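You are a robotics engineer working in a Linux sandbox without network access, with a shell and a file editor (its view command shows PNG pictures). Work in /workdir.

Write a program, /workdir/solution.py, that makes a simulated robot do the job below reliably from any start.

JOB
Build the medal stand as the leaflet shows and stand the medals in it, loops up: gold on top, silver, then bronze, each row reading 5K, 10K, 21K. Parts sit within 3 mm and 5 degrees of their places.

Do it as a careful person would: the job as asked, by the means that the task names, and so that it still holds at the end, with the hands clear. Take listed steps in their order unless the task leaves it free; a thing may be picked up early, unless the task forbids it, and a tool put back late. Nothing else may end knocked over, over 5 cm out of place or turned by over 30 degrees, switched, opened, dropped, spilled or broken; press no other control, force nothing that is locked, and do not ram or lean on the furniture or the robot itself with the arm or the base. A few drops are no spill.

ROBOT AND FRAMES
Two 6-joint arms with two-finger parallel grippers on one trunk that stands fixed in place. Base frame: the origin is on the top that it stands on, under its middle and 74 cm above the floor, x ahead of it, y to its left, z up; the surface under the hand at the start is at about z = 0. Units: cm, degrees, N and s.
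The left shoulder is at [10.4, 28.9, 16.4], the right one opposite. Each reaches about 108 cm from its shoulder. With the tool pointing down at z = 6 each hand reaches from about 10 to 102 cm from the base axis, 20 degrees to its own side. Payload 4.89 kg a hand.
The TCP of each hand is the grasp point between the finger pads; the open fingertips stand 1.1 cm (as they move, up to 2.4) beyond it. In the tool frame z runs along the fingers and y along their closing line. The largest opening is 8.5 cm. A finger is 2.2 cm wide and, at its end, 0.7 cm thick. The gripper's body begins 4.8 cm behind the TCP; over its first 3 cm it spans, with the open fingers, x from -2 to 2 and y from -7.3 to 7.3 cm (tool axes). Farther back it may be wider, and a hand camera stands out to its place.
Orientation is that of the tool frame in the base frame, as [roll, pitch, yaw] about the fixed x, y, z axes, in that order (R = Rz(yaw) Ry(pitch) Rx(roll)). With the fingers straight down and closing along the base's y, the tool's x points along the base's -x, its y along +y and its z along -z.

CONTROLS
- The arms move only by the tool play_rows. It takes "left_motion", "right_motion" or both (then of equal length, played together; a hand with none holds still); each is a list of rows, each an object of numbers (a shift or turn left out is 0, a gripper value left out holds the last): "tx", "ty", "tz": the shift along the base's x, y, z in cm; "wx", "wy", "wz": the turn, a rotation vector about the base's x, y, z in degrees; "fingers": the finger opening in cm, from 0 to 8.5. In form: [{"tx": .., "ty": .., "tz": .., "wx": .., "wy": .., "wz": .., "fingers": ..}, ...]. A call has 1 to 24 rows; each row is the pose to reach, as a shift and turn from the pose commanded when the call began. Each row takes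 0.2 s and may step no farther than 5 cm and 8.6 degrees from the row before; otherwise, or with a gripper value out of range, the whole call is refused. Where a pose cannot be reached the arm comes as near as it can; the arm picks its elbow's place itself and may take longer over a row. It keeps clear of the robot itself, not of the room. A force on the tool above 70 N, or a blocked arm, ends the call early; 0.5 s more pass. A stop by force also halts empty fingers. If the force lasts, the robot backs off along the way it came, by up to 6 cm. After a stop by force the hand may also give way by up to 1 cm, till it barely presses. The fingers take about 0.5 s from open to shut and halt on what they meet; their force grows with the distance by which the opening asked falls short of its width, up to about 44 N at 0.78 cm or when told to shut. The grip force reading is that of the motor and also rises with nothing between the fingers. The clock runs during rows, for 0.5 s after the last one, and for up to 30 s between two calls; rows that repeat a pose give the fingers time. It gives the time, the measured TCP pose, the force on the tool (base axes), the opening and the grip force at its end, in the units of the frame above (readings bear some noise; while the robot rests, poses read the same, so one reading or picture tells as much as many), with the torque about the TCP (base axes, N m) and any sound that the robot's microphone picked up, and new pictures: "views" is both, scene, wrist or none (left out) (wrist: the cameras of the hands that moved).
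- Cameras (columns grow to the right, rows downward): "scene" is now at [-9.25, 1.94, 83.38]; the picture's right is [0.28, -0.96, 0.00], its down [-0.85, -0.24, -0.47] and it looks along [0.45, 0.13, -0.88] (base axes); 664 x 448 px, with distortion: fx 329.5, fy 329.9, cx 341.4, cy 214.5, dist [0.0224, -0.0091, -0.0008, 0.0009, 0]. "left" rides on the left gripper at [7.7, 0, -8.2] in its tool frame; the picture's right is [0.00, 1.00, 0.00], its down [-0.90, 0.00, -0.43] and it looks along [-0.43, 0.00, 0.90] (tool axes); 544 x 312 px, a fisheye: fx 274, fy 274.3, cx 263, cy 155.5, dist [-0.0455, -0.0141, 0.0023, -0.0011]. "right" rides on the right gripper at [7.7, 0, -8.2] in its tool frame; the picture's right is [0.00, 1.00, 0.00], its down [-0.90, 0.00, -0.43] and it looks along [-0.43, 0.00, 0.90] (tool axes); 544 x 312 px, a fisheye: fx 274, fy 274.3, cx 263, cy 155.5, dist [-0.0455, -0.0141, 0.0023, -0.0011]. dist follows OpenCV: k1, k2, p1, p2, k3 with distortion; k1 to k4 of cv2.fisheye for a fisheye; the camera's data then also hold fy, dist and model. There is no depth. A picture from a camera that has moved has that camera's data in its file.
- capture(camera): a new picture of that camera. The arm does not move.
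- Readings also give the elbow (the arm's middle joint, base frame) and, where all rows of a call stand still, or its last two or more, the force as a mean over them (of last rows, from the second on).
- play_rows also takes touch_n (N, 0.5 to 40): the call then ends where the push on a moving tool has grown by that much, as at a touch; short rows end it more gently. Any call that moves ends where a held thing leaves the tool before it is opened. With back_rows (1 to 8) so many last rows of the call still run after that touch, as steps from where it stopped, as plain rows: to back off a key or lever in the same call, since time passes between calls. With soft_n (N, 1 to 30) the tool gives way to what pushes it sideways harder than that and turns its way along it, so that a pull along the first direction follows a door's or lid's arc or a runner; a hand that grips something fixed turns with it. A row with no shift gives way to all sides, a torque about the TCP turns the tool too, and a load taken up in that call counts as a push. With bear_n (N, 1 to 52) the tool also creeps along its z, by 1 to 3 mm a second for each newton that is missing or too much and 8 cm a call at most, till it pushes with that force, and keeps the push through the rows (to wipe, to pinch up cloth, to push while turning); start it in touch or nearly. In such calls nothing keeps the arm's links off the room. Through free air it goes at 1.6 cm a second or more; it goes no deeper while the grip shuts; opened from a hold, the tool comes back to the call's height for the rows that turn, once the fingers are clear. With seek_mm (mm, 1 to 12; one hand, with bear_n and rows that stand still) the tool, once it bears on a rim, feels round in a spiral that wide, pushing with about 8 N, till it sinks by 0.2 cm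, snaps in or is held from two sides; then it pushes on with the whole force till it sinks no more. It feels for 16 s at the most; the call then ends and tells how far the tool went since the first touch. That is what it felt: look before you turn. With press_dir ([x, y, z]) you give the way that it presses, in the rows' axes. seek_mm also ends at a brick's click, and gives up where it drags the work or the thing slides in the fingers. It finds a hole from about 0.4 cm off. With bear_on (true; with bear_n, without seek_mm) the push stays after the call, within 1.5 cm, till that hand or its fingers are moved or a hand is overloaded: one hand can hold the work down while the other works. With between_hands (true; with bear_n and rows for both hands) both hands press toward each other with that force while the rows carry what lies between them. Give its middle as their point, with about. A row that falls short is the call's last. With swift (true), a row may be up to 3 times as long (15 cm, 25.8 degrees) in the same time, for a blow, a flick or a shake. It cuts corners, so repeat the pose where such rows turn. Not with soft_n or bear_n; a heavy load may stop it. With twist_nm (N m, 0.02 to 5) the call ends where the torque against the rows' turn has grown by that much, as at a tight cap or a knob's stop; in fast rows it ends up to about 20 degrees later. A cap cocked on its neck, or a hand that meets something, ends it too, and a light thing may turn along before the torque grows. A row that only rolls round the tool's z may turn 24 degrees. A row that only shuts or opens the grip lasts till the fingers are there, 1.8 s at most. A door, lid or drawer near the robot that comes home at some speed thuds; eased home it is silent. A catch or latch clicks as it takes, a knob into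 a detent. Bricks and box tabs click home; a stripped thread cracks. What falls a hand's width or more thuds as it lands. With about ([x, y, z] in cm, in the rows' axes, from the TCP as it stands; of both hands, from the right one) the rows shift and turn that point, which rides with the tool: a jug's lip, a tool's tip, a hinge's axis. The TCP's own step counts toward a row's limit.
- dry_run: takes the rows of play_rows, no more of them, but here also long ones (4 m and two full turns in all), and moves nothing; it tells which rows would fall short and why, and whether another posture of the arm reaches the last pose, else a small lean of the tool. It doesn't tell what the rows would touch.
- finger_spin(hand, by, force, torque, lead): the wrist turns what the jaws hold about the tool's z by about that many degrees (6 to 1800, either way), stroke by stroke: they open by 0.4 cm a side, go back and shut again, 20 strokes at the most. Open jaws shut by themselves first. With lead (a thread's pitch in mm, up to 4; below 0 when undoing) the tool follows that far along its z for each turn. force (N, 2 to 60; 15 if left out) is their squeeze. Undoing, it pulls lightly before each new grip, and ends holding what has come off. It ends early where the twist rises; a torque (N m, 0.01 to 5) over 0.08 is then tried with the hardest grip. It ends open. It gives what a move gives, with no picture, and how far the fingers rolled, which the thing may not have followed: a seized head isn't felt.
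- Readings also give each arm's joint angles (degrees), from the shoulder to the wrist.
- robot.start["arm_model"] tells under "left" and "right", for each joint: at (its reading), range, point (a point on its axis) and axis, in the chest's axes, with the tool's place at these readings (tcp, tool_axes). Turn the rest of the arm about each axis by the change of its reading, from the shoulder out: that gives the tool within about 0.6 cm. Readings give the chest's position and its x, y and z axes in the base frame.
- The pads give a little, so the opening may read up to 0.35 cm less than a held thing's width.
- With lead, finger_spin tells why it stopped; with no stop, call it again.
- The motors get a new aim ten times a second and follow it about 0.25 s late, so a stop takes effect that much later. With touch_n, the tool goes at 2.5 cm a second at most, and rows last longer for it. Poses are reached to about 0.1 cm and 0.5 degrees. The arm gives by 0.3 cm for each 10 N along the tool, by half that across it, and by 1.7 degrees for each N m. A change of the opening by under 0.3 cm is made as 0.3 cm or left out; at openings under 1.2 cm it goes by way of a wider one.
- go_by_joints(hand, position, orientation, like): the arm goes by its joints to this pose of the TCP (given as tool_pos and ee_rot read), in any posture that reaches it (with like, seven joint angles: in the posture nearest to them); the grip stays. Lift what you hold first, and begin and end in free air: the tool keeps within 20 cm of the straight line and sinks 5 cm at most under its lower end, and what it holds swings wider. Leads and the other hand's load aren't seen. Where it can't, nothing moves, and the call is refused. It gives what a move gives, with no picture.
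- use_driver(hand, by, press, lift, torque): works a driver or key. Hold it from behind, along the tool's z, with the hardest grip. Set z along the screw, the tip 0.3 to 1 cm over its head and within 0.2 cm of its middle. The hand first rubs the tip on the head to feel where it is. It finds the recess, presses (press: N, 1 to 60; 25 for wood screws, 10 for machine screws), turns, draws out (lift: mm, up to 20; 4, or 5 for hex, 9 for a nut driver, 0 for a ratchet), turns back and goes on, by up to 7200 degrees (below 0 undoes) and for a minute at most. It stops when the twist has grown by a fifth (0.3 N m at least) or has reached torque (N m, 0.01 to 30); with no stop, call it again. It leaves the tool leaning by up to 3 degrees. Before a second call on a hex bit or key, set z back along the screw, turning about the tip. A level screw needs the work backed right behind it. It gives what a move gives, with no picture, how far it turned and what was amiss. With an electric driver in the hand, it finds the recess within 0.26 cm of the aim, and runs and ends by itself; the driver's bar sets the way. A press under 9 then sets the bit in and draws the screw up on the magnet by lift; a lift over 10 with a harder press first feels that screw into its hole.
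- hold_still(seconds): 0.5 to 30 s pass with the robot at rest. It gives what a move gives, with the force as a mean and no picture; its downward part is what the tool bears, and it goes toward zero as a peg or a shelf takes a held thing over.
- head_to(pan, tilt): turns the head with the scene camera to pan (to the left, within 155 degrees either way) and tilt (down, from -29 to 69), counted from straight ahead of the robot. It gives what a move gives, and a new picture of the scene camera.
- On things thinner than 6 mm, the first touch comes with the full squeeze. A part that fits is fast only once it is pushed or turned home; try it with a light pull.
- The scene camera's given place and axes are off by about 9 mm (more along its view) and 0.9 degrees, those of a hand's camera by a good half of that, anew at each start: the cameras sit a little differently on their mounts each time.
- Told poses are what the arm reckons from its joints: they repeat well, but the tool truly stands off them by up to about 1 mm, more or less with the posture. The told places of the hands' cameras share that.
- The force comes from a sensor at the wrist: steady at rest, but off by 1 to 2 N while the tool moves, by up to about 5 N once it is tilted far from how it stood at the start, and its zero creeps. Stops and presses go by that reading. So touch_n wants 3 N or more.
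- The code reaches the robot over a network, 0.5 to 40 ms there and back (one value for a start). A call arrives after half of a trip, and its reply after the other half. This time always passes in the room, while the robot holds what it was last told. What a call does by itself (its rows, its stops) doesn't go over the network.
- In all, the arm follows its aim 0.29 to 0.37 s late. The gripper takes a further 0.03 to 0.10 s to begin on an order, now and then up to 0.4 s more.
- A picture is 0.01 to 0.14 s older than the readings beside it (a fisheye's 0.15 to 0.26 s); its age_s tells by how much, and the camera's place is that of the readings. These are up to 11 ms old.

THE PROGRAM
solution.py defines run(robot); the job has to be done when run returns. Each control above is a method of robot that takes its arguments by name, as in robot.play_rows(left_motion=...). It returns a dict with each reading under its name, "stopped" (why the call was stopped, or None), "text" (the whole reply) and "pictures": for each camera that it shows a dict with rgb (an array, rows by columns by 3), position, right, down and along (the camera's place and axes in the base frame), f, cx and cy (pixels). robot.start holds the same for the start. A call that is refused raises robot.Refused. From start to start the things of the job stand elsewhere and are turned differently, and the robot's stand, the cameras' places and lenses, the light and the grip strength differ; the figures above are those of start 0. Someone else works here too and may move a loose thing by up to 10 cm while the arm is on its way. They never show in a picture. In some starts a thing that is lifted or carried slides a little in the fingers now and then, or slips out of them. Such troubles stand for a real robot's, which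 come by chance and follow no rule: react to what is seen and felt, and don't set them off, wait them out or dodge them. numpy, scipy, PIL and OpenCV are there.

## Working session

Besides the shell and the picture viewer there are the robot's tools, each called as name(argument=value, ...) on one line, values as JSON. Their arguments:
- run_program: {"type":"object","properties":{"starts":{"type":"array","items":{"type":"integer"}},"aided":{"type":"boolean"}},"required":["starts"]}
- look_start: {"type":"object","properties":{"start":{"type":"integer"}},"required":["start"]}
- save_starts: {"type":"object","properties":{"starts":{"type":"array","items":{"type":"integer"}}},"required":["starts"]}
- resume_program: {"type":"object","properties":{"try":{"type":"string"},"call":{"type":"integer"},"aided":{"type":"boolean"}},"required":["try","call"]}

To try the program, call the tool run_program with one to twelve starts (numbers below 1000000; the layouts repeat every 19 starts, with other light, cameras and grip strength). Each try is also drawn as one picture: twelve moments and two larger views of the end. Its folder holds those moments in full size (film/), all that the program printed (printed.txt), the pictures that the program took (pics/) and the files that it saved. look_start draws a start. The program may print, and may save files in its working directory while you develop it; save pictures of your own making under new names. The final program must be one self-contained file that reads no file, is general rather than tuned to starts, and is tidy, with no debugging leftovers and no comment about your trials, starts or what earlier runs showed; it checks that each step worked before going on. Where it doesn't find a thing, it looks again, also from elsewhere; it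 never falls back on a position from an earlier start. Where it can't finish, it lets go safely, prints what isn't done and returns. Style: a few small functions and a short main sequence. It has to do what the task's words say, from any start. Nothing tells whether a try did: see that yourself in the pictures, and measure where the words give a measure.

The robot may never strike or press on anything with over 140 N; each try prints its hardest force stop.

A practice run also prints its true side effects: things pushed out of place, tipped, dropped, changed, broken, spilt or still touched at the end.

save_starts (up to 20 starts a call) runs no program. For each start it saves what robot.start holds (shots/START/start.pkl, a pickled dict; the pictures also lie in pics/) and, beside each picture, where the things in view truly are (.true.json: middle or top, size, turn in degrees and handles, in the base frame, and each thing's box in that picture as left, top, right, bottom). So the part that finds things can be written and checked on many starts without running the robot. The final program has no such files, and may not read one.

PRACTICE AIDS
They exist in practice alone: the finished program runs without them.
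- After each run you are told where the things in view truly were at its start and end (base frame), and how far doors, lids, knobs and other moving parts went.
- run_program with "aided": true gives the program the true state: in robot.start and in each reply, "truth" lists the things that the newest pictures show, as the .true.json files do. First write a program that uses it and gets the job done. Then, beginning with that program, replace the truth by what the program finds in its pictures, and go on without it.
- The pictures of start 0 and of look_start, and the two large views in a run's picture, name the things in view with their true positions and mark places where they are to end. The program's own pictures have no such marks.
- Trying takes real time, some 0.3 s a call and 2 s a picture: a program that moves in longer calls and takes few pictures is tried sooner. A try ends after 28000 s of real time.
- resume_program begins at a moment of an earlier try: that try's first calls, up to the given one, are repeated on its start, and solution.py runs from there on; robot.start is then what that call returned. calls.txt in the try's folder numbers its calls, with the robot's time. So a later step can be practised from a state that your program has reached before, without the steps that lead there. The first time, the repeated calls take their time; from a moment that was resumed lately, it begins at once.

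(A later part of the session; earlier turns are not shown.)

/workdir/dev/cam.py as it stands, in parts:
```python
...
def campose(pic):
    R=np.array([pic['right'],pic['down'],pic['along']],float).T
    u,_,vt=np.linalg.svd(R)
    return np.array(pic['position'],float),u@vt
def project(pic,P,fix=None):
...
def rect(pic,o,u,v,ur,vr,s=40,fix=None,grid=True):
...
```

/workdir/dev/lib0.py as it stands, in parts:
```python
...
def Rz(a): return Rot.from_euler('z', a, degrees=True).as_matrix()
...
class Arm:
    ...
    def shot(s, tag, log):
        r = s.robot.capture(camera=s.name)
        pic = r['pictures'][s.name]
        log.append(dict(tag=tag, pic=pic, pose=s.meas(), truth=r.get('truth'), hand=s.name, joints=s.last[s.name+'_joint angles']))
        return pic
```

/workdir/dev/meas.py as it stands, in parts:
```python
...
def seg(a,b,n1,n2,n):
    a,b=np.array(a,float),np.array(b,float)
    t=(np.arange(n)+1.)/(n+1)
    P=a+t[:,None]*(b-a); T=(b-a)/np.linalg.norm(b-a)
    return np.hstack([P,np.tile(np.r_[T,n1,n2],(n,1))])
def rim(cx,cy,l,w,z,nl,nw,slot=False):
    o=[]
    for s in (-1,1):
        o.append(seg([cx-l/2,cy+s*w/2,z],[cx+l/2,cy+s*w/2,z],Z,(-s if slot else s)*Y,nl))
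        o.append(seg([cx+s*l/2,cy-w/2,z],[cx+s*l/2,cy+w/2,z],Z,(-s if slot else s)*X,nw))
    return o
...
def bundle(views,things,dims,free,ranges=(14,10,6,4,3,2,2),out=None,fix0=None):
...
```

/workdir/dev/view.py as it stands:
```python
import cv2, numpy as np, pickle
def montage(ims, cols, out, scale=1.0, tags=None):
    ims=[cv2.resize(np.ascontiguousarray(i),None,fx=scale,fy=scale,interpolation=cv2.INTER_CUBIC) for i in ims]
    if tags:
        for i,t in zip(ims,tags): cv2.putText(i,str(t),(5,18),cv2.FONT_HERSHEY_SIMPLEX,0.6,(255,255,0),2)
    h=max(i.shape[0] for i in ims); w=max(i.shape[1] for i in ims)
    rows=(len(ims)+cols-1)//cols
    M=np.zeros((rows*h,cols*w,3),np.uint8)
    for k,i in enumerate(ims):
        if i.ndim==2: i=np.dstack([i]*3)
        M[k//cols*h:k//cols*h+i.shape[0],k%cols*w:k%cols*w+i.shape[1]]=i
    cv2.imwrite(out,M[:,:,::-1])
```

View /workdir/pics/a.png

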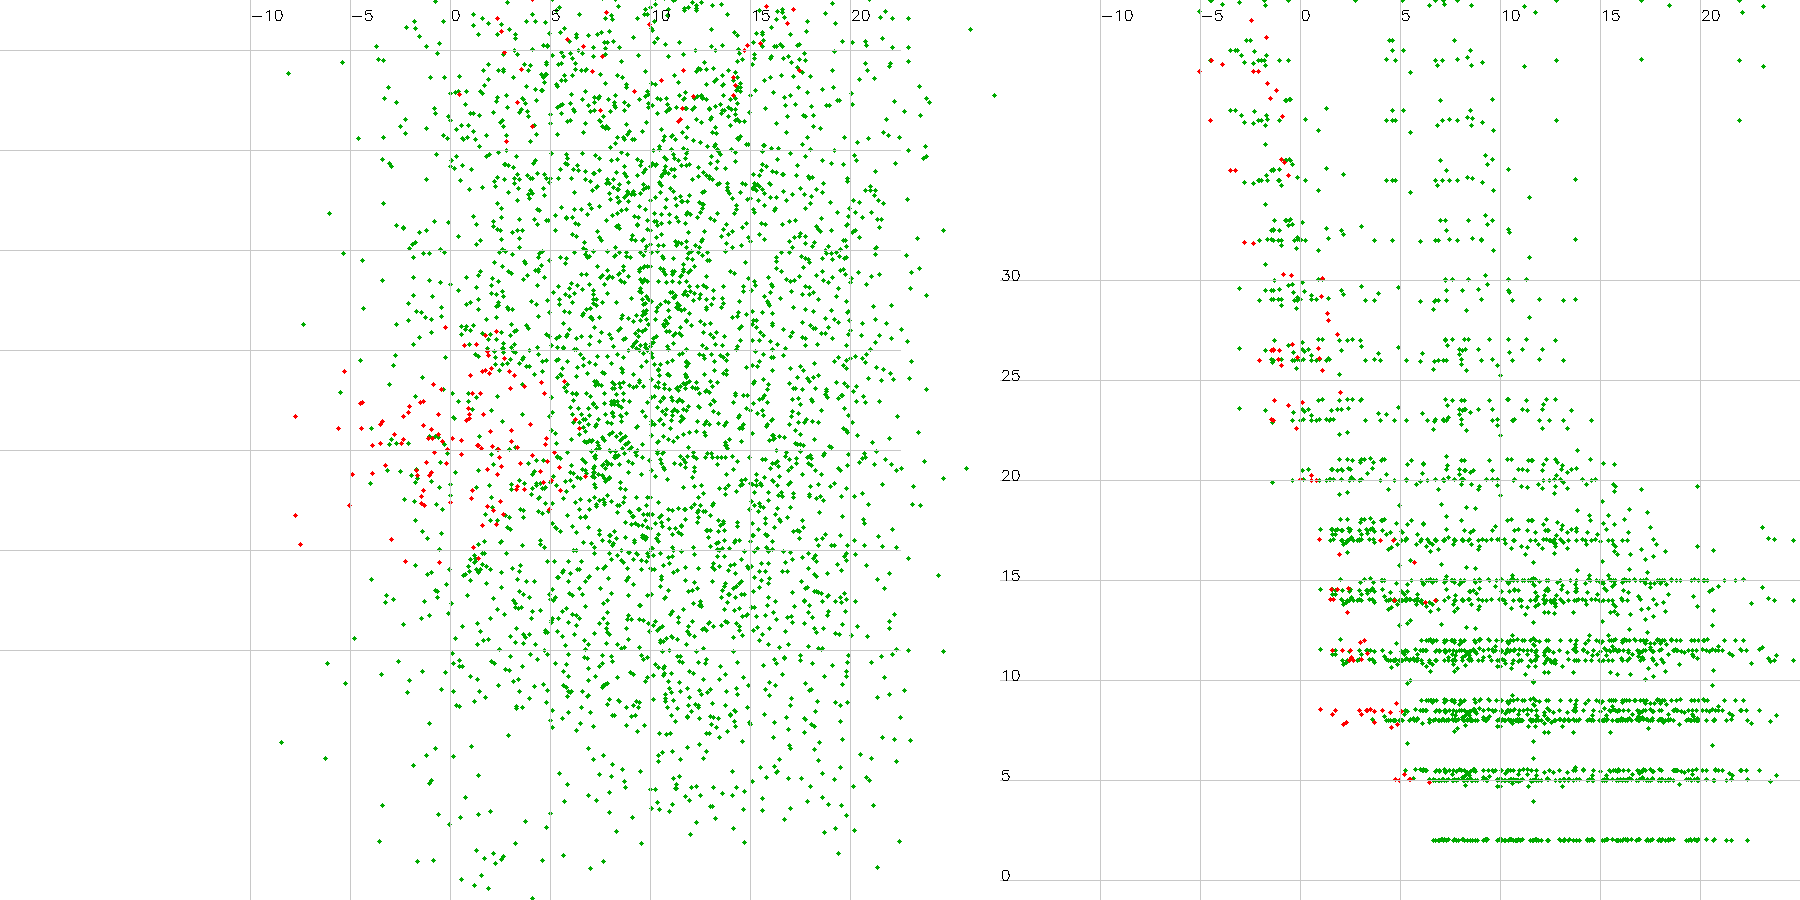

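View /workdir/pics/b.png

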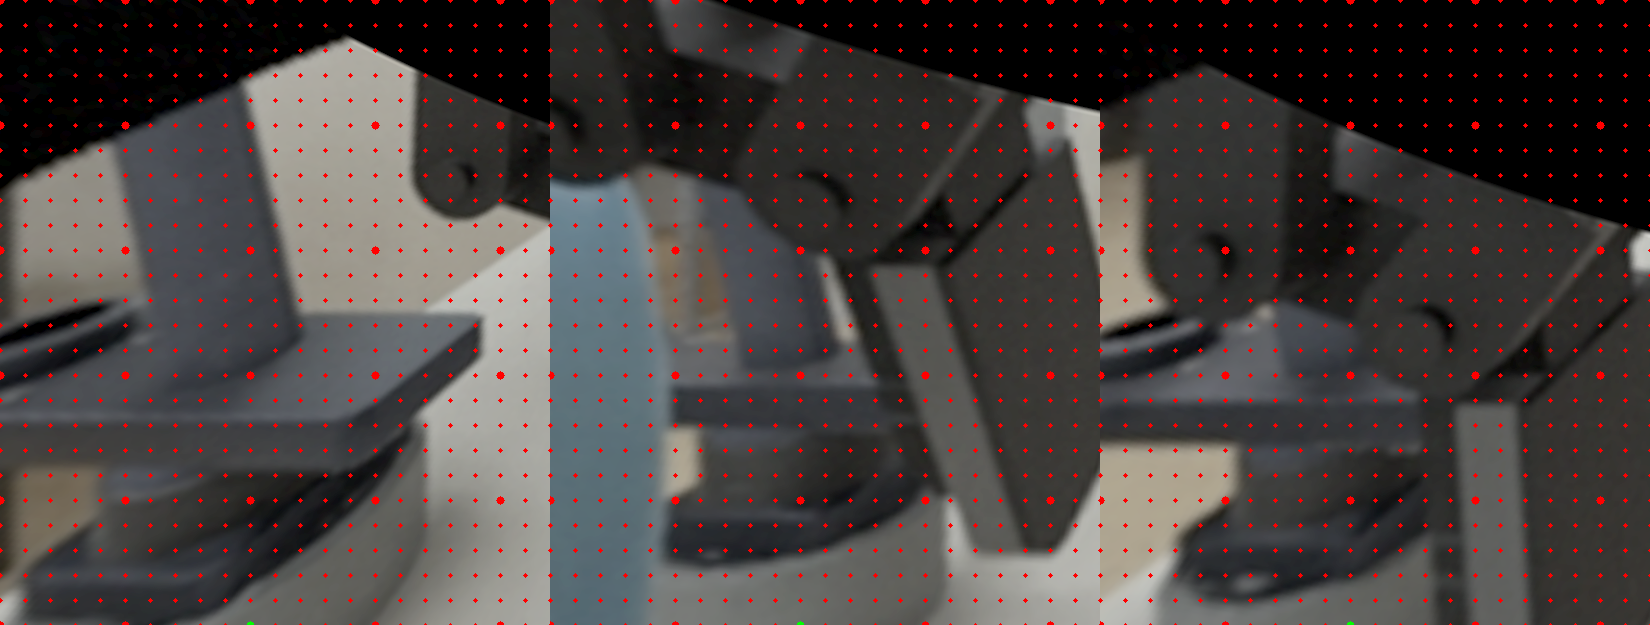

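```bash
cd /workdir; cat > dev/ortho_scene.py <<'EOF'
import sys; sys.path.insert(0,'dev')
from view import *; from cam import campose
def proj(pic,P):
    p,R=campose(pic); Q=(P-p)@R; x=Q[...,0]/Q[...,2]; y=Q[...,1]/Q[...,2]; r2=np.minimum(x*x+y*y,2); k=pic['dist']; d=1+k[0]*r2+k[1]*r2*r2
    return np.stack([pic['f']*x*d+pic['cx'],pic['fy']*y*d+pic['cy']],-1).astype(np.float32)
ims=[]
for s in (17,3,1):
  for z in (0,-74):
    pic=pickle.load(open(f'shots/{s}/start.pkl','rb'))['pictures']['scene']
    xs=np.arange(100,-60,-.4); ys=np.arange(130,-110,-.4)
    P=np.stack(np.broadcast_arrays(xs[:,None],ys[None,:],z),-1); uv=proj(pic,P)
    im=cv2.remap(pic['rgb'],uv[...,0],uv[...,1],cv2.INTER_LINEAR)
    for y in range(-100,131,20): cv2.line(im,(int((130-y)/.4),0),(int((130-y)/.4),400),(255,0,0) if y else (0,255,0)); cv2.putText(im,str(y),(int((130-y)/.4),395),0,.4,(255,255,0))
    for x in range(-40,100,20): cv2.line(im,(0,int((100-x)/.4)),(600,int((100-x)/.4)),(255,0,0) if x else (0,255,0))
    ims.append(im)
montage(ims[::2]+ims[1::2],3,'pics/a.png')
EOF
python3 dev/ortho_scene.py
cat > dev/meas3.py <<'EOF'
import sys; sys.path.insert(0,'dev')
from meas import *
log=pickle.load(open('runs/003_start15/log.pkl','rb')); x,F=pickle.load(open('dev/b1.pkl','rb'))
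def srack(d):
    o=rim(0,0,d['w'],d['l'],d['h'],12,24)
    return np.vstack(o),[([0,0,d['h']/2],[d['w']/2,d['l']/2,d['h']/2])]
dims=dict(sx=11,sy=1.5,sw=1.35,sl=15.1,ty=-8.5,tl=11.15,tw=.55,step=3,gw=2.75,gd=.7,w=9,l=17.4,h=2)
bundle(log[10:26],[(base,[28.86,-5.96,-82.9]),(side,[28.97,20.13,-90.3]),(side,[28.93,15.14,-90.4]),(srack,[28.95,17.63,-90.35])],dims,['w','l','h'],ranges=(6,6,6,6,4,3,2,2),fix0=x[:6])
R=Rz(-86); v=R[:,1]*np.cos(np.radians(62))+Z*np.sin(np.radians(62))
montage([rect(log[i]['pic'],np.array([58.3,-14.5,0])-R[:,1]*9.3,R[:,0],v,(-24,24),(-3,32),18,x[:6]) for i in (0,5)],2,'pics/b.png')
log=pickle.load(open('runs/004_start2/log.pkl','rb'))
def mrack(d):
    o=rim(0,0,d['w'],d['l'],.6,0,0); B=[([0,0,.3],[d['w']/2,d['l']/2,.3])]
    o+=[seg([-d['w']/2,s*d['l']/2,.6],[d['w']/2,s*d['l']/2,.6],Z,s*Y,20) for s in (-1,1)]
    for k in range(4):
        h=d['h1'] if k else d['h0']
        o+=rim(0,-7.5+5*k,d['w'],d['rw'],h,20,3); B.append(([0,-7.5+5*k,h/2],[d['w']/2,d['rw']/2,h/2]))
        B+=[([s*6.4,-7.5+5*k,3],[2.6,.3,3 if k else 1]) for s in (-1,0,1)]
    return np.vstack(o),B
dims.update(w=19.6,l=20,h0=1.6,h1=2,rw=2.4)
bundle(log[:20],[(base,[25.77,10.48,-85.37]),(mrack,[35.5,-19.87,-93])],dims,['w','l','h0','h1','rw'],ranges=(4,4,4,3,3,2,2),fix0=pickle.load(open('dev/fix2.pkl','rb')))
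EOF
python3 dev/meas3.py | grep -v '^[0-9] '
```

```text
fix [ 0.551 -0.119  0.681 -0.589  0.619 -0.025] z -0.053945206545098566
[[ 28.854  -5.965 -82.875]
 [ 28.967  20.126 -90.301]
 [ 28.918  15.14  -90.379]
 [ 28.948  16.784 -90.342]]
{'w': 8.321, 'l': 16.999, 'h': 2.007}
view rms [0.007 0.007 0.003 0.004 0.004 0.001]
fix [ 0.02  -0.282  0.72  -0.288 -0.199 -0.147] z -0.04320255844362122
[[ 25.771  10.46  -85.347]
 [ 35.477 -19.538 -92.774]]
{'w': 19.374, 'l': 20.009, 'h0': 1.83, 'h1': 2.1, 'rw': 2.421}
view rms [0.003 0.004 0.002 0.002 0.002 0.001]
```

View /workdir/pics/a.png

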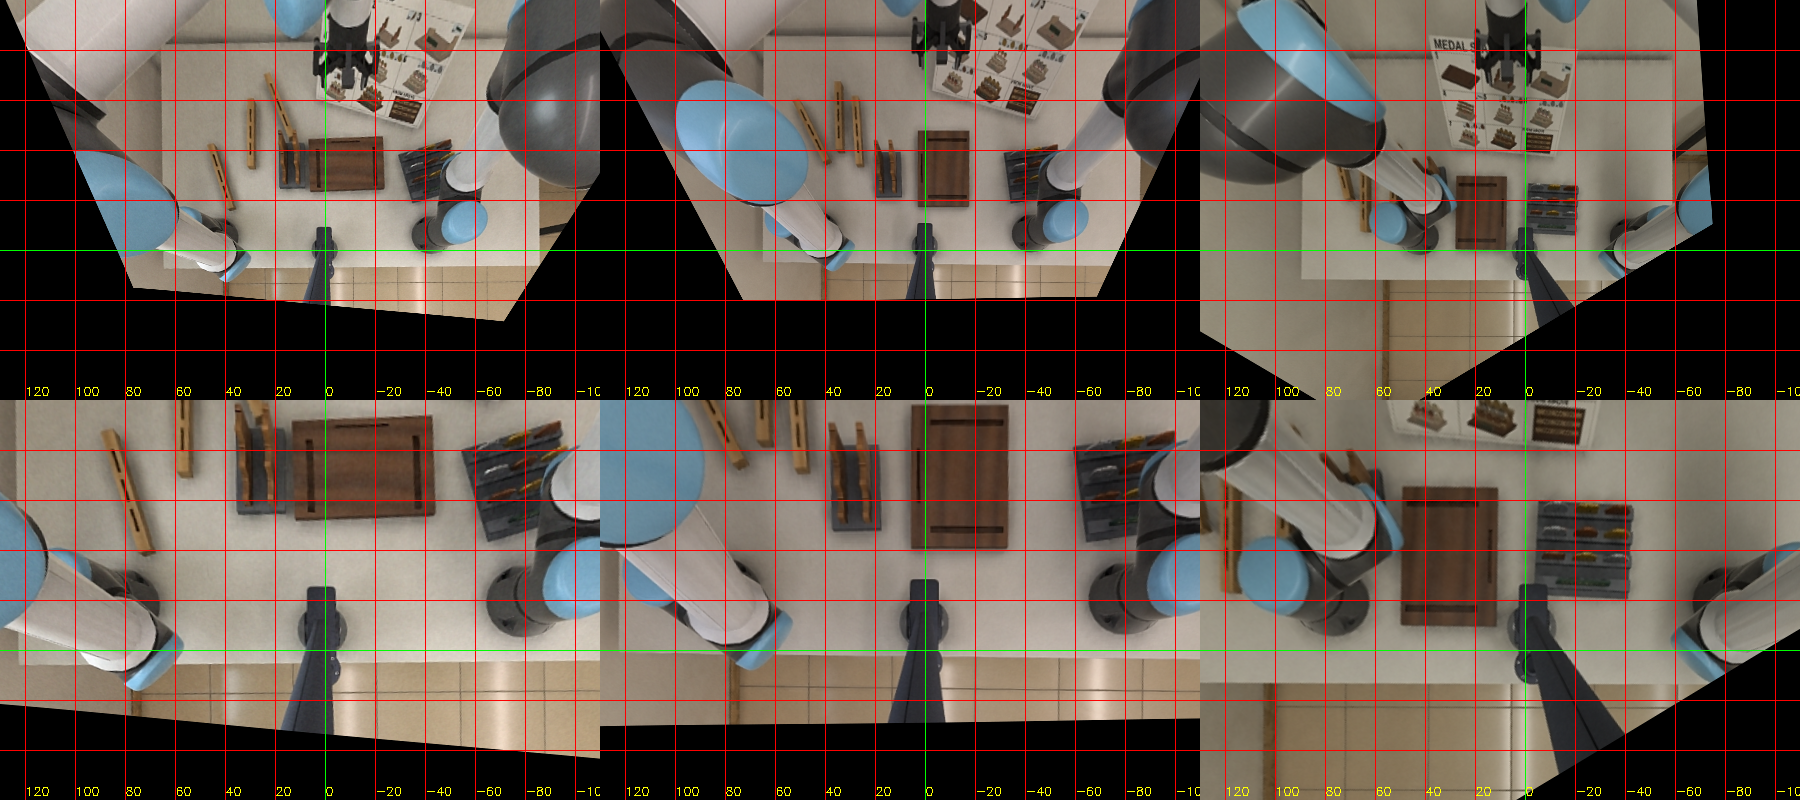

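View /workdir/pics/b.png

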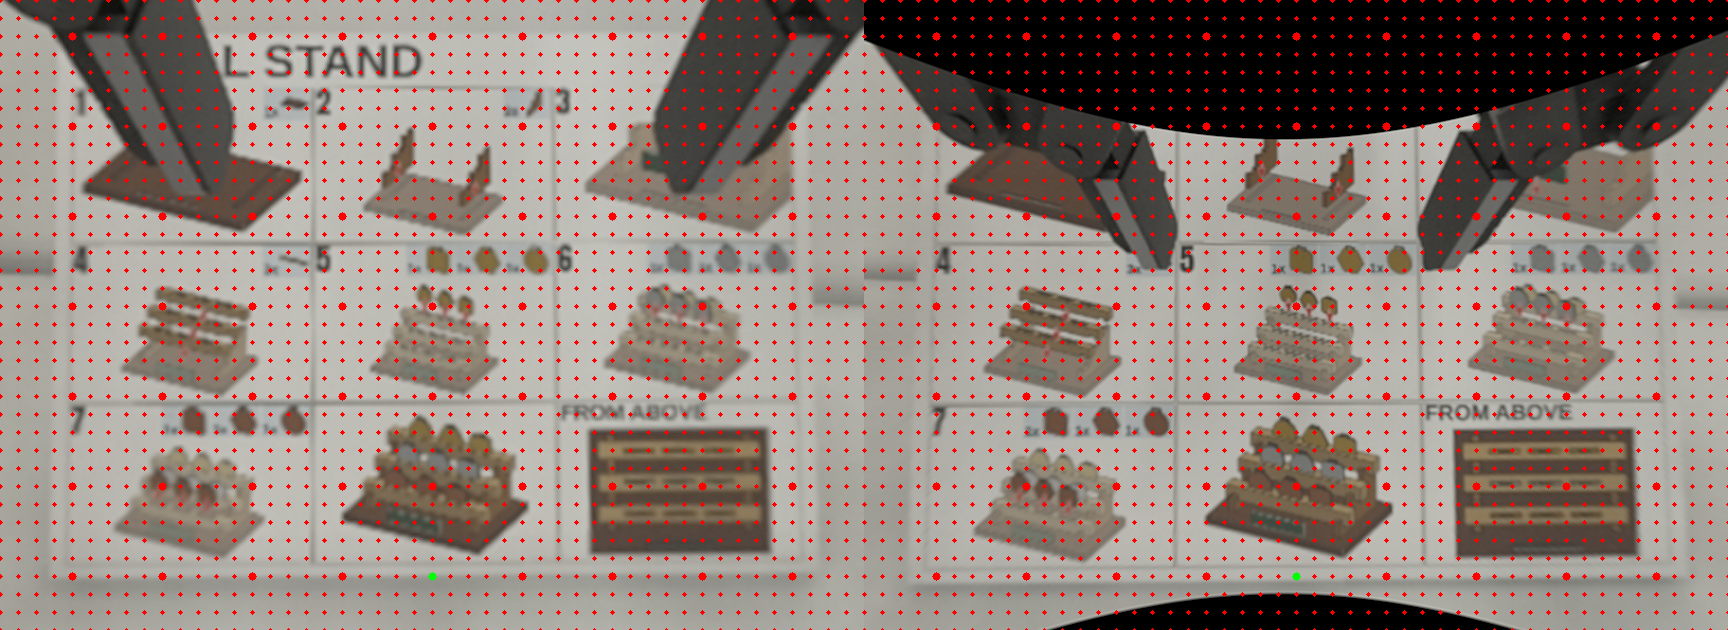

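```bash
mkdir -p /workdir/src; cd /workdir; cat > src/1_shapes.py <<'EOF'
"""Builds the medal stand as its leaflet shows and stands the medals in it.

Things are found by colour in the hand cameras' pictures and measured by fitting their edges.
Units are cm and degrees; poses are 4 x 4 matrices in the base frame.
"""
import itertools

import cv2
import numpy as np
from numpy.linalg import inv, norm
from scipy.spatial.transform import Rotation

X, Y, Z = np.eye(3)


class Trouble(Exception):
    """A step did not work."""


# ---------------------------------------------------------------- poses

def pose(shift=(0, 0, 0), turn=(0, 0, 0)):
    """The pose with this shift and this rotation vector."""
    T = np.eye(4)
    T[:3, :3], T[:3, 3] = cv2.Rodrigues(np.radians(np.asarray(turn, float)))[0], shift
    return T


def flat(x, y, z=0.0, yaw=0.0):
    return pose((x, y, z), yaw * Z)


def raised(T, height):
    return pose(height * Z) @ T


def apply(T, points):
    return np.asarray(points) @ T[:3, :3].T + T[:3, 3]


def turn_of(T):
    return Rotation.from_matrix(T[:3, :3]).as_rotvec(degrees=True)


def yaw_of(T):
    return np.degrees(np.arctan2(T[1, 0], T[0, 0]))


def line(A, B, step=3.5, angle=7.5):
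    """Evenly spaced poses from A (left out) to B."""
    shift, turn = B[:3, 3] - A[:3, 3], turn_of(inv(A) @ B)
    count = max(1, int(np.ceil(max(norm(shift) / step, norm(turn) / angle))))
    return [pose(shift * t) @ A @ pose(turn=turn * t) for t in np.arange(1, count + 1) / count]


DOWN = pose(turn=180 * Y)


# ---------------------------------------------------------------- the kit

def edge_points(a, b, face, other_face, is_slot=False):
    """Points along an edge: place, direction, both faces' normals (as long as the face is wide), slot flag."""
    a, b = np.array(a, float), np.array(b, float)
    count = max(1, int(norm(b - a) / 0.5))
    return [[*(a + (b - a) * (i + 0.5) / count), *((b - a) / norm(b - a)), *face, *other_face, is_slot]
            for i in range(count)]


class Shape:
    """An outline in x and z (anticlockwise) drawn out along y, with slots (x, y, length, width, z) in its top.

    Boxes (x0, x1, z1) from the foot up stand for its bulk. Patches (colour, x, y, length, width, z, weight)
    tell how it looks from above.
    """

    def __init__(self, outline, thickness, boxes=None, slots=(), patches=()):
        corners = np.array([(x, 0, z) for x, z in outline], float)
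        self.corners, self.thickness, self.patches = corners, thickness, patches
        self.length, self.height = np.ptp(corners[:, 0]), corners[:, 2].max()
        boxes = boxes or [(corners[:, 0].min(), corners[:, 0].max(), self.height)]
        self.boxes = [(flat((x0 + x1) / 2, 0, z1 / 2), np.array([x1 - x0, thickness, z1]) / 2) for x0, x1, z1 in boxes]
        edges, half = [], Y * thickness / 2
        for before, a, b in zip(np.roll(corners, 1, 0), corners, np.roll(corners, -1, 0)):
            wall, last_wall = np.cross(Y, b - a), np.cross(Y, a - before)
            for s in (-1, 1):
                edges += edge_points(a + s * half, b + s * half, 2 * s * Y, wall / norm(wall) * thickness)
            if np.cross(wall, last_wall)[1] > 0.45 * norm(wall) * norm(last_wall):
                edges += edge_points(a - half, a + half, wall, last_wall)
        for (x, y, length, width, z), s in itertools.product(slots, (-1, 1)):
            middle, along, across = np.array([x, y, z]), X * length / 2, Y * width / 2
            edges += edge_points(middle + s * across - along, middle + s * across + along, Z, -0.01 * s * Y, True)
            edges += edge_points(middle + s * along - across, middle + s * along + across, Z, -0.01 * s * X, True)
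        self.edges = np.array(edges)


def oblong(length, height):
    return [(-length / 2, 0), (length / 2, 0), (length / 2, height), (-length / 2, height)]


def skyline(steps):
    """The outline and the boxes of a row of blocks (x0, x1, height), given from right to left."""
    top = [corner for x0, x1, z in steps for corner in ((x1, z), (x0, z))]
    return dict(outline=[(steps[-1][0], 0), (steps[0][1], 0)] + top, boxes=steps)


def arc(x, z, radius, angles):
    return [(x + radius * np.cos(a), z + radius * np.sin(a)) for a in np.radians(angles)]


def medal(right_half, top):
    """A medal from the right half of its outline, bottom to top, with its loop."""
    right_half = list(right_half) + [(1, top), (1, top + 0.7)]
    right_half = [p for p, q in zip(right_half, [(0, -1)] + right_half) if norm(np.subtract(p, q)) > 0.05]
    return Shape(right_half + [(-x, z) for x, z in right_half[::-1]], 0.4)


BASE = Shape(oblong(29, 2), 20, slots=[(-11, 1.5, 1.35, 15.15, 2), (11, 1.5, 1.35, 15.15, 2), (0, -8.5, 11.15, 0.55, 2)],
             patches=[('walnut', 0, 0, 29, 20, 2, 1), ('walnut', 0, 0, 33, 24, 2, -0.5)])
SIDE = Shape(thickness=1.2, **skyline([
    block for x, z in ((5, 10.1), (0, 7.1), (-5, 4.1))
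    for block in ((x + 1.375, x + 2.5, z), (x - 1.375, x + 1.375, z - 0.7), (x - 2.5, x - 1.375, z))]))
RAIL = Shape([(-13, 0), (-11.675, 0), (-11.675, 0.7), (-10.325, 0.7), (-10.325, 0), (10.325, 0), (10.325, 0.7),
              (11.675, 0.7), (11.675, 0), (13, 0), (13, 2.8), (-13, 2.8)], 2.6,
             slots=[(x, 0, 4.85, 0.55, 2.8) for x in (-6.4, 0, 6.4)],
             patches=[('oak', 0, 0, 26, 2.6, 2.8, 1), ('oak', 0, 0, 29, 5.6, 2.8, -0.5)])
PLATE = Shape(oblong(11, 3.4), 0.4)
MEDALS = {'5K': medal(arc(0, 2.5, 2.5, np.linspace(-84, 66.4, 13)), 4.98),
          '10K': medal([(1.4, 0), (2.8, 2.425), (1.4, 4.85)], 4.85),
          '21K': medal(arc(1.5, 0.8, 0.8, [-90, -68, -45, -22, 0]) + arc(1.5, 3.8, 0.8, [0, 22, 45, 68, 90]), 4.6)}
SIDE_RACK = Shape(oblong(17, 2), 8.3, patches=[('grey', 0, 0, 17, 8.3, 2, 1), ('grey', 0, 0, 21, 12.3, 2, -0.5)])
MEDAL_RACK = Shape(thickness=19.4, patches=[('grey', 0, 0, 20, 19.4, 1.5, 1), ('grey', 0, 0, 24, 23.4, 1.5, -0.5)], **skyline([
    (8.7, 10, 0.6), (6.3, 8.7, 2.1), (3.7, 6.3, 0.6), (1.3, 3.7, 2.1), (-1.3, 1.3, 0.6), (-3.7, -1.3, 2.1),
    (-6.3, -3.7, 0.6), (-8.7, -6.3, 1.8), (-10, -8.7, 0.6)]))
LEAFLET = Shape(thickness=42, **skyline([(x, x + 2 if x < 12 else 20, min(26.5, (x + 2) * 1.88)) for x in range(12, -1, -2)]))


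class Thing:
    """A shape somewhere: on the table, or on a holder (a thing or an arm) with which it moves."""

    def __init__(self, name, shape, place, holder=None):
        self.name, self.shape, self.place, self.holder = name, shape, place, holder

    @property
    def T(self):
        return self.holder.T @ self.place if self.holder else self.place

    def put(self, T, holder):
        self.place, self.holder = inv(holder.T) @ T if holder else T, holder

    def rests_on(self, other):
        return self is other or isinstance(self.holder, Thing) and self.holder.rests_on(other)

    def boxes(self, margin=0.0):
        T = self.T
        return [(T @ middle, half + margin) for middle, half in self.shape.boxes]
EOF
cat > src/2_arm.py <<'EOF'


# ---------------------------------------------------------------- the arms

UPPER_ARM, FOREARM, SIDEWAYS, WRIST, TOOL = 42.5, 39.2, 13.4, 10.0, 24.2
JOINT_LOW, JOINT_HIGH = np.array([-165, -85, 14, -80, -70, -171]), np.array([165, 100, 157, 80, 70, 171])
PARKED = np.array([0, -26, 73, 0, 0, 0])
HAND_BALLS = np.array([(0, s * y, z, r) for s in (-1, 1) for y, z, r in ((3.3, -2.7, 0.8), (4.6, -4.6, 0.8), (5.7, -6.4, 0.9),
                                                                        (1.6, -5, 2))]
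                      + [(0, 0, -8.7, 3.8), (0, 0, -13, 3.8), (0, 0, -18, 4), (0, 0, -28, 4.2), (5, 0, -10, 1.5), (8.2, 0, -9, 2.5)])
MAST_BALLS = np.array([(0, 0, 2, 5)] + [(x, 0, 10, 3) for x in (-6, -2, 1, 4)]
                      + [(-1 - z / 9, 0, 11 + z, 2.6) for z in range(3, 66, 4)] + [(-9, 0, 83, 9)])


def balls_along(a, b, radius, count):
    return np.c_[np.linspace(a, b, count), np.full(count, radius)]


def moved_balls(T, balls):
    return np.c_[apply(T, balls[:, :3]), balls[:, 3]]


def ball_gap(these, those):
    return (norm(these[:, None, :3] - those[None, :, :3], axis=2) - these[:, 3:] - those[:, 3]).min()


def box_gap(balls, boxes):
    """The least distance between any of the balls and any of the boxes."""
    if not boxes:
        return np.inf
    T, half = map(np.array, zip(*boxes))
    local = (balls[None, :, :3] - T[:, None, :3, 3]) @ T[:, :3, :3]
    return (norm(np.maximum(np.abs(local) - half[:, None], 0), axis=2) - balls[:, 3]).min()


def fingertips(opening):
    """How far the fingertips stand beyond the TCP."""
    return 1.1 + np.sqrt(5.75 ** 2 - (opening / 2 - 0.57) ** 2) - 4.4


class Arm:
    """One arm: its readings, its kinematics and its moves."""

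    def __init__(self, robot, name):
        self.robot, self.name, self.inward = robot, name, 1 if name == 'right' else -1
        self.foot = np.add(robot.start['arm_model'][name]['point'][0], robot.start['chest position'])
        self.mount = np.eye(4)
        self.read(robot.start)

    def read(self, reply):
        self.T = pose(reply[self.name + '_tool_pos'])
        self.T[:3, :3] = Rotation.from_euler('xyz', reply[self.name + '_ee_rot'], degrees=True).as_matrix()
        self.width = reply[self.name + '_width']
        self.force = np.array(reply.get(self.name + '_mean force', reply[self.name + '_force']))
        self.torque = np.array(reply[self.name + '_torque'])

    def joints(self, T):
        """Heading, lean, elbow and the three wrist angles for a tool pose; not a number where there are none."""
        reach = T[:3, 3] - TOOL * T[:3, 2] - self.foot
        with np.errstate(invalid='ignore'):
            heading = np.arctan2(reach[1], reach[0]) - self.inward * np.arcsin(SIDEWAYS / norm(reach[:2]))
            out, left = np.array([np.cos(heading), np.sin(heading), 0]), np.array([-np.sin(heading), np.cos(heading), 0])
            link = np.cross(T[:3, 2], left)
            link /= norm(link)
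            r, h = (reach - WRIST * link) @ out, reach[2] - WRIST * link[2]
            elbow = np.arccos((r * r + h * h - UPPER_ARM ** 2 - FOREARM ** 2) / (2 * UPPER_ARM * FOREARM))
        lean = np.arctan2(r, h) - np.arctan2(FOREARM * np.sin(elbow), UPPER_ARM + FOREARM * np.cos(elbow))
        return np.degrees([heading, lean, elbow, np.arctan2(link[2], link @ out), np.arcsin(T[:3, 2] @ left),
                           np.arctan2(-T[:3, 1] @ link, -T[:3, 0] @ link)])

    def body(self, q):
        """The tool pose at these joint angles, and balls that fill the trunk end, the forearm and the hand."""
        swing = flat(*self.foot, q[0])
        inward = self.inward * swing[:3, 1]
        shoulder = self.foot + 13.8 * inward
        elbow = shoulder + UPPER_ARM * (swing @ pose(turn=q[1] * Y))[:3, 2]
        wrist = elbow - 13.1 * inward + FOREARM * (swing @ pose(turn=(q[1] + q[2]) * Y))[:3, 2]
        link = swing @ pose(turn=-q[3] * Y)
        T = link @ pose(turn=q[4] * X) @ pose(turn=q[5] * Z) @ DOWN
        knuckle = wrist + 12.7 * inward + WRIST * link[:3, 0]
        T[:3, 3] = knuckle + TOOL * T[:3, 2]
        near = np.r_[balls_along(self.foot - 13 * Z, self.foot, 6.5, 4), balls_along(self.foot, self.foot + 15.8 * inward, 6, 5),
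                     balls_along(shoulder, elbow, 5.2, 11), balls_along(elbow, elbow - 13.1 * inward, 6, 3)]
        fore = np.r_[balls_along(elbow - 13.1 * inward, wrist, 4.2, 9), balls_along(wrist, wrist + 12.7 * inward, 4.2, 3)]
        return T, near, fore, np.r_[balls_along(knuckle - 15 * link[:3, 0], knuckle, 4.2, 4), moved_balls(T, HAND_BALLS)]

    def balls(self):
        return np.vstack(self.body(self.joints(self.T))[1:])

    def finger_boxes(self):
        """Boxes round the pads and their links, as they stand now."""
        tip, y = fingertips(self.width), self.width / 2
        parts = ((1.1, y + 0.6, 0.6, tip - 1.9, 1.9), (1.5, y + 1.7, 1.7, tip - 5, 1.4), (2, 0, 7.3, tip - 9, 3))
        return [(self.T @ flat(0, s * middle, z), np.array([half_x, half_y, half_z]) + 0.08)
                for half_x, middle, half_y, z, half_z in parts for s in (-1, 1)]

    def rows(self, poses):
        """The poses as shifts and turns from where the tool is."""
        rows, last = [], np.zeros(3)
        for T in poses:
            turn = turn_of(T @ inv(self.T))
            last = min(turn, turn * (1 - 360 / max(norm(turn), 1e-9)), key=lambda w: norm(w - last))
            rows.append(dict(zip(('tx', 'ty', 'tz', 'wx', 'wy', 'wz'), map(float, [*(T[:3, 3] - self.T[:3, 3]), *last]))))
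        return rows

    def can_play(self, poses):
        return 'short' not in self.robot.dry_run(**{self.name + '_motion': self.rows(poses)})['text']

    def play(self, poses, fingers=None, **options):
        """Moves through closely spaced poses; tells why it stopped early, if it did."""
        while poses:
            poses = line(self.T, poses[0], 4.8, 8.3) + poses[1:]
            rows, poses = self.rows(poses[:20]), poses[20:]
            if fingers is not None:
                rows = [dict(row, fingers=fingers) for row in rows]
            reply = self.robot.play_rows(**{self.name + '_motion': rows}, **options)
            self.read(reply)
            if reply['stopped']:
                return reply['stopped']

    def move(self, T, fingers=None, step=3.5, rest=2, **options):
        """Moves straight to a pose and rests there for some rows."""
        return self.play(line(self.T, T, step) + [T] * rest, fingers, **options)
EOF
cat > src/3_sight.py <<'EOF'


# ---------------------------------------------------------------- seeing

def behind_boxes(points, eye, boxes):
    """Which points are hidden from the eye by any of the boxes."""
    hidden = np.zeros(len(points), bool)
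    for T, half in boxes:
        start, ray = (points - T[:3, 3]) @ T[:3, :3], (eye - points) @ T[:3, :3] + 1e-9
        a, b = (-half - start) / ray, (half - start) / ray
        enter, leave = np.minimum(a, b).max(1), np.maximum(a, b).min(1)
        hidden |= (leave > np.maximum(enter, 0)) & (enter < 1)
    return hidden


def behind_balls(points, eye, balls):
    ray, offset = points - eye, balls[:, :3] - eye
    far = norm(ray, axis=1, keepdims=True)
    along = np.clip(ray / far @ offset.T, 0, far)
    return ((offset ** 2).sum(1) - along ** 2 < balls[:, 3] ** 2).any(1)


class Shot:
    """A picture of a hand camera, and what of the robot may stand in its way."""

    def __init__(self, picture, arm, other_arm):
        self.lens, self.arm = picture, arm
        self.image = cv2.GaussianBlur(picture['rgb'].astype(np.float32), (0, 0), 0.6)
        self.told = pose(picture['position'])
        self.told[:3, :3] = Rotation.from_matrix(np.array([picture[k] for k in ('right', 'down', 'along')]).T).as_matrix()
        self.fingers = arm.finger_boxes() + other_arm.finger_boxes()
        self.robot = np.r_[arm.body(arm.joints(arm.T))[1], other_arm.balls(), MAST_BALLS]

    @property
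    def T(self):
        return self.told @ self.arm.mount

    def project(self, points):
        local, k = apply(inv(self.T), points), self.lens['dist']
        radius = norm(local[:, :2], axis=1) + 1e-9
        angle = np.minimum(np.arctan2(radius, local[:, 2]), 1.3)
        bent = angle * np.polyval([*k[3::-1], 1], angle ** 2) / radius
        return local[:, :2] * bent[:, None] * (self.lens['f'], self.lens['fy']) + (self.lens['cx'], self.lens['cy'])

    def sees(self, points, boxes=()):
        """Which points lie in the picture with neither the robot nor a box in front."""
        pixel, eye = self.project(points), self.T[:3, 3]
        seen = ((pixel > 6) & (pixel < np.array(self.image.shape[1::-1]) - 7)).all(1)
        seen &= norm(pixel - (self.lens['cx'], self.lens['cy']), axis=1) < 0.9 * self.lens['f']
        seen[seen] = ~behind_balls(points[seen], eye, self.robot)
        seen[seen] = ~behind_boxes(points[seen], eye, self.fingers + list(boxes))
        return seen

    def edges_of(self, thing, things):
        """The edge points of a thing that should show clearly, in the base frame."""
        T, own = thing.T, thing.shape.edges
        edges = np.c_[apply(T, own[:, :3]), (own[:, 3:12].reshape(-1, 3) @ T[:3, :3].T).reshape(-1, 9), own[:, 12]]
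        ray = self.T[:3, 3] - edges[:, :3]
        far = norm(ray, axis=1)
        steep = norm(np.cross(ray, edges[:, 3:6]), axis=1) / far
        narrow, wide = np.sort([(ray * edges[:, i:i + 3]).sum(1) for i in (6, 9)], 0) * self.lens['f'] / (far ** 2 * steep + 1e-6)
        clear = (wide > 2.5) & ((narrow < 0.6) | (narrow > 2.5)) & (steep > 0.4) & (edges[:, 2] > 0.15)
        boxes = [box for other in things if other is not thing for box in other.boxes(0.15)]
        if len(thing.shape.boxes) > 1:
            boxes += thing.boxes(-0.02)
        clear[clear] = self.sees(edges[clear, :3], boxes)
        return clear

    def find_edges(self, edges, reach):
        """For each edge point: how many pixels off the picture's edge lies, its contrast, and pixels per cm of shift."""
        points = edges[:, :3]
        pixel = self.project(points)
        slopes = np.stack([self.project(points + 0.01 * axis) - pixel for axis in (X, Y, Z)], 2) / 0.01
        along = np.einsum('nij,nj->ni', slopes, edges[:, 3:6])
        along /= norm(along, axis=1, keepdims=True)
        across = along[:, ::-1] * (1, -1)
        slope = np.einsum('ni,nij->nj', across, slopes)
        offsets = np.arange(-reach - 1, reach + 1.1, 0.25)
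        grid = pixel[:, None] + offsets[:, None] * across[:, None]
        profile = sum(cv2.remap(self.image, np.float32(grid + s * along[:, None]), None, cv2.INTER_CUBIC,
                                borderMode=cv2.BORDER_REPLICATE) for s in (-1, 0, 1)) / 3
        change = (profile[:, 4:] - profile[:, :-4]) / (profile.mean((1, 2), keepdims=True) + 20)
        contrast, offsets = norm(change, axis=2), offsets[3:-3]
        left, middle, right = contrast[:, :-2], contrast[:, 1:-1], contrast[:, 2:]
        brighter_inside = change.sum(2)[:, 1:-1] * ((slope * edges[:, 9:12]).sum(1) * edges[:, 12])[:, None] > 0
        score = np.where((middle >= left) & (middle > right) & ~brighter_inside, middle * np.exp(-(offsets / reach) ** 2), 0)
        best = np.arange(len(points)), score.argmax(1)
        fine = 0.125 * (left - right)[best] / np.minimum((left - 2 * middle + right)[best], -1e-6)
        return offsets[best[1]] + np.clip(fine, -0.2, 0.2), middle[best] * (score[best] > 0), slope


def twist_slopes(T, points, slope):
    """How far the points move across their edges, in pixels, per cm and per degree that the frame T moves."""
    return np.c_[slope @ T[:3, :3], np.radians(np.cross(points - T[:3, 3], slope) @ T[:3, :3])]


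ON_TABLE = (3, 3, 0.04, 0.08, 0.08, 8)
FIXED, MOUNT = (1e-4,) * 6, (0.6, 0.6, 0.6, 0.6, 0.6, 0.6)
FAINT = 0.04


def placed_edges(thing, chosen):
    T, own = thing.T, thing.shape.edges[chosen]
    return np.c_[apply(T, own[:, :3]), (own[:, 3:12].reshape(-1, 3) @ T[:3, :3].T).reshape(-1, 9), own[:, 12]]


def fit(thing, shots, things, leeway=ON_TABLE, reach=6, mount_leeway=FIXED):
    """Moves a thing, with what rests on it, till its edges lie on those in the shots.

    The leeways say how far it, and the camera on its mount, may be off in their own axes. Returns the share of
    edge points that match, along the thing or across it, whichever is less.
    """
    group = [t for t in things if t.rests_on(thing)]
    stiffness, total = 1 / np.r_[leeway, mount_leeway] ** 2, np.zeros(12)
    for turn, window in enumerate([reach, reach] + [r for r in (10, 7, 5, 3) if r < reach] + [2, 2]):
        if turn % 2 == 0 and window > 2 or turn == 0:
            chosen = [[shot.edges_of(t, things) for t in group] for shot in shots]
        found = []
        for shot, picks in zip(shots, chosen):
            edges = np.vstack([placed_edges(t, pick) for t, pick in zip(group, picks)])
            if len(edges):
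                offset, contrast, slope = shot.find_edges(edges, window)
                found.append(np.c_[twist_slopes(thing.T, edges[:, :3], slope), -twist_slopes(shot.T, edges[:, :3], slope),
                                   offset, contrast, np.abs(edges[:, 3:6] @ thing.T[:3, 0])])
        if not found:
            return 0.0
        found = np.vstack(found)
        slopes, (offset, contrast, lengthwise), step = found[:, :12], found[:, 12:].T, np.zeros(12)
        for _ in range(6):
            weight = (contrast > FAINT) * np.minimum(contrast / 0.2, 1) / (1 + ((offset - slopes @ step) / (window / 4)) ** 2)
            step = np.linalg.solve(slopes.T * weight @ slopes + np.diag(stiffness), slopes.T * weight @ offset - stiffness * total)
        total += step
        thing.place = thing.place @ pose(step[:3], step[3:6])
        shots[0].arm.mount = shots[0].arm.mount @ pose(step[6:9], step[9:])
    match = (contrast > FAINT) & (np.abs(offset - slopes @ step) < 1)
    return min(match[part].sum() / (part.sum() + 1) for part in (lengthwise > 0.7, lengthwise <= 0.7))
EOF
cat > src/4_cell.py <<'EOF'


# ---------------------------------------------------------------- getting about

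class Cell:
    """Both arms, and what is known of the things on the table."""

    def __init__(self, robot):
        self.robot, self.things = robot, []
        self.arms = Arm(robot, 'left'), Arm(robot, 'right')

    def other(self, arm):
        return self.arms[arm is self.arms[0]]

    def shoot(self, arm):
        return Shot(self.robot.capture(camera=arm.name)['pictures'][arm.name], arm, self.other(arm))

    def clearance(self, arm, joints, load=None, partner=None):
        """The least room that the arm has at any of these joint angles; load: more balls, riding on the tool."""
        joints = np.reshape(joints, (-1, 6))
        if not ((joints >= JOINT_LOW) & (joints <= JOINT_HIGH)).all():
            return -np.inf
        partner = np.r_[self.other(arm).balls() if partner is None else partner, MAST_BALLS]
        room, balls = np.inf, []
        for q in joints:
            T, near, fore, hand = arm.body(q)
            hand = hand if load is None else np.r_[hand, moved_balls(T, load)]
            room = min(room, ball_gap(hand, near) - 1)
            balls += [near[4:], fore, hand]
        balls = np.vstack(balls)
        standing = [t for t in self.things if not isinstance(t.holder, Arm)]
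        side_wall = max([73] + [t.T[1, 3] + 20 for t in standing])
        return min(room, ball_gap(balls, partner) - 0.5, box_gap(balls, [box for t in standing for box in t.boxes()]) + 1,
                   (balls[:, 2] - balls[:, 3]).min(), side_wall + 2 - (balls[:, 1] + balls[:, 3]).max(),
                   85 - (balls[:, 0] + balls[:, 3]).max())

    def route(self, arm, start, goal, load, partner=None):
        """Poses from start to goal: straight up as far as needed, over by the joints, straight down."""
        best = -np.inf, None
        for height in (0, 22, 28, 36, 46, 57):
            top, over = (raised(T, max(0, height - T[2, 3])) for T in (start, goal))
            a, b = arm.joints(top), arm.joints(over)
            if np.isnan(a + b).any():
                continue
            sweep = np.abs(b - a)
            joints = np.linspace(a, b, 2 + int(max(sweep[0] + sweep[5] + sweep[3] + sweep[4], 2 * sweep[:3].max()) / 7))
            room = self.clearance(arm, joints, load, partner) - height / 60
            if room > best[0]:
                best = room, top, joints
            if room > 2.5:
                break
        if best[0] < 0.3:
            return None
        poses = [start]
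        for T in [best[1]] + [arm.body(q)[0] for q in best[2][1:]] + [goal]:
            poses += line(poses[-1], T, 4.5, 8)
        return poses

    def load(self, arm, thing=None, place=None):
        """Balls, in the tool's frame, for the fingers and for a thing that they hold."""
        held = [(t, t.place) for t in self.things if t.holder is arm] + ([(thing, place)] if thing else [])
        balls = [np.array([(0, s * (1 + (arm.width if arm.width > 4 else 1.5) / 2), 0.8, 1.6) for s in (-1, 1)])]
        for t, T in held:
            radius = max(t.shape.thickness * 0.7, 0.8)
            balls += [moved_balls(T, balls_along(a, b, radius, 2 + int(norm(b - a) / 2)))
                      for a, b in zip(t.shape.corners, np.roll(t.shape.corners, 1, 0))]
        return np.vstack(balls)

    def go(self, arm, goal, fingers=None):
        """Takes the tool to a pose by a clear way, if there is one."""
        poses = self.route(arm, arm.T, goal, self.load(arm))
        if poses is None or not arm.can_play(thinned(poses, 24)):
            return False
        stopped = arm.play(poses[1:] + [goal] * 2, fingers)
        if stopped:
            raise Trouble(f'the {arm.name} arm was stopped on its way: {stopped}')
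        return True

    def park(self, arm):
        """Folds the arm upright, turned inward as far as it can go."""
        for heading in (90, 60, 30, 0, -30, -60):
            goal = arm.body(PARKED + (arm.inward * heading, 0, 0, 0, 0, 0))[0]
            if norm(goal - arm.T) < 1 or self.go(arm, goal):
                return


def thinned(poses, count):
    return [poses[i] for i in np.unique(np.linspace(0, len(poses) - 1, count).round().astype(int))]
EOF
cat > dev/wrap.py <<'EOF'


import pickle, traceback, time
DEV = dict(shots=[], events=[], truth=None)
class Spy:
    def __init__(s, robot):
        s.r, s.start, s.Refused, s.n = robot, robot.start, robot.Refused, 0
        DEV['truth'] = robot.start.get('truth'); DEV['spy'] = s; s.last = robot.start
    def __getattr__(s, name):
        def call(**kw):
            out = getattr(s.r, name)(**kw); s.n += 1
            if name != 'dry_run':
                if 'clock' in out: s.last = out
                if out.get('truth') is not None and out.get('pictures'): DEV['truth'] = out['truth']
                DEV['events'].append((s.n, name, {k: (v[-1], len(v)) if 'motion' in k else v for k, v in kw.items()}, out['text']))
            return out
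        return call
_shoot = Cell.shoot
def shoot(self, arm):
    shot = _shoot(self, arm)
    import sys
    DEV['shots'].append(dict(n=DEV['spy'].n, by=sys._getframe(1).f_code.co_name, pic=shot.lens, arm=arm.name, mount=arm.mount.copy(), truth=DEV['truth'],
                             arms={a.name: (a.T.copy(), a.width) for a in self.arms},
                             things=[(t.name, t.T.copy(), getattr(t.holder, 'name', None)) for t in self.things]))
    return shot
Cell.shoot = shoot
def dump():
    DEV['start'] = {k: v for k, v in DEV['spy'].start.items() if k != 'pictures'}
    pickle.dump({k: v for k, v in DEV.items() if k != 'spy'}, open('log.pkl', 'wb'))
EOF
cat > dev/e4.py <<'EOF'

def view_from(spot, yaw, tilt):
    return flat(*spot, yaw) @ pose(turn=tilt * Y) @ DOWN

def run(robot):
    cell = Cell(Spy(robot))
    try:
        b = [t for t in robot.start['truth'] if 'base' in t['name']][0]
        for arm in cell.arms:
            arm.move(raised(arm.T, max(0, 42 - arm.T[2, 3])), 1.2)
        cell.things.append(Thing('table', Shape(oblong(20, 27), 150), flat(60, 0)))
        cell.park(cell.arms[1])
        for arm, spots in zip(cell.arms, ([(32, 55, 48), (30, 25, 48), (30, -5, 48)], [(30, 0, 48), (30, -25, 48), (32, -50, 48)])):
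            for spot in spots:
                print(cell.go(arm, view_from(spot, 0, 15)), end=' ')
                cell.shoot(arm)
            cell.things.clear()
            over = flat(*b['centre'][:2], 24) @ DOWN
            q = arm.joints(over)
            for spin in (-135, -45, 45, 135):
                q[5] = spin
                print(cell.go(arm, arm.body(q)[0]), end=' ')
                cell.shoot(arm)
            cell.park(arm)
    finally:
        dump()
EOF
cat src/[1-4]*.py dev/wrap.py dev/e4.py > solution.py; python3 -c "import solution"
```

```text
(no output)
```

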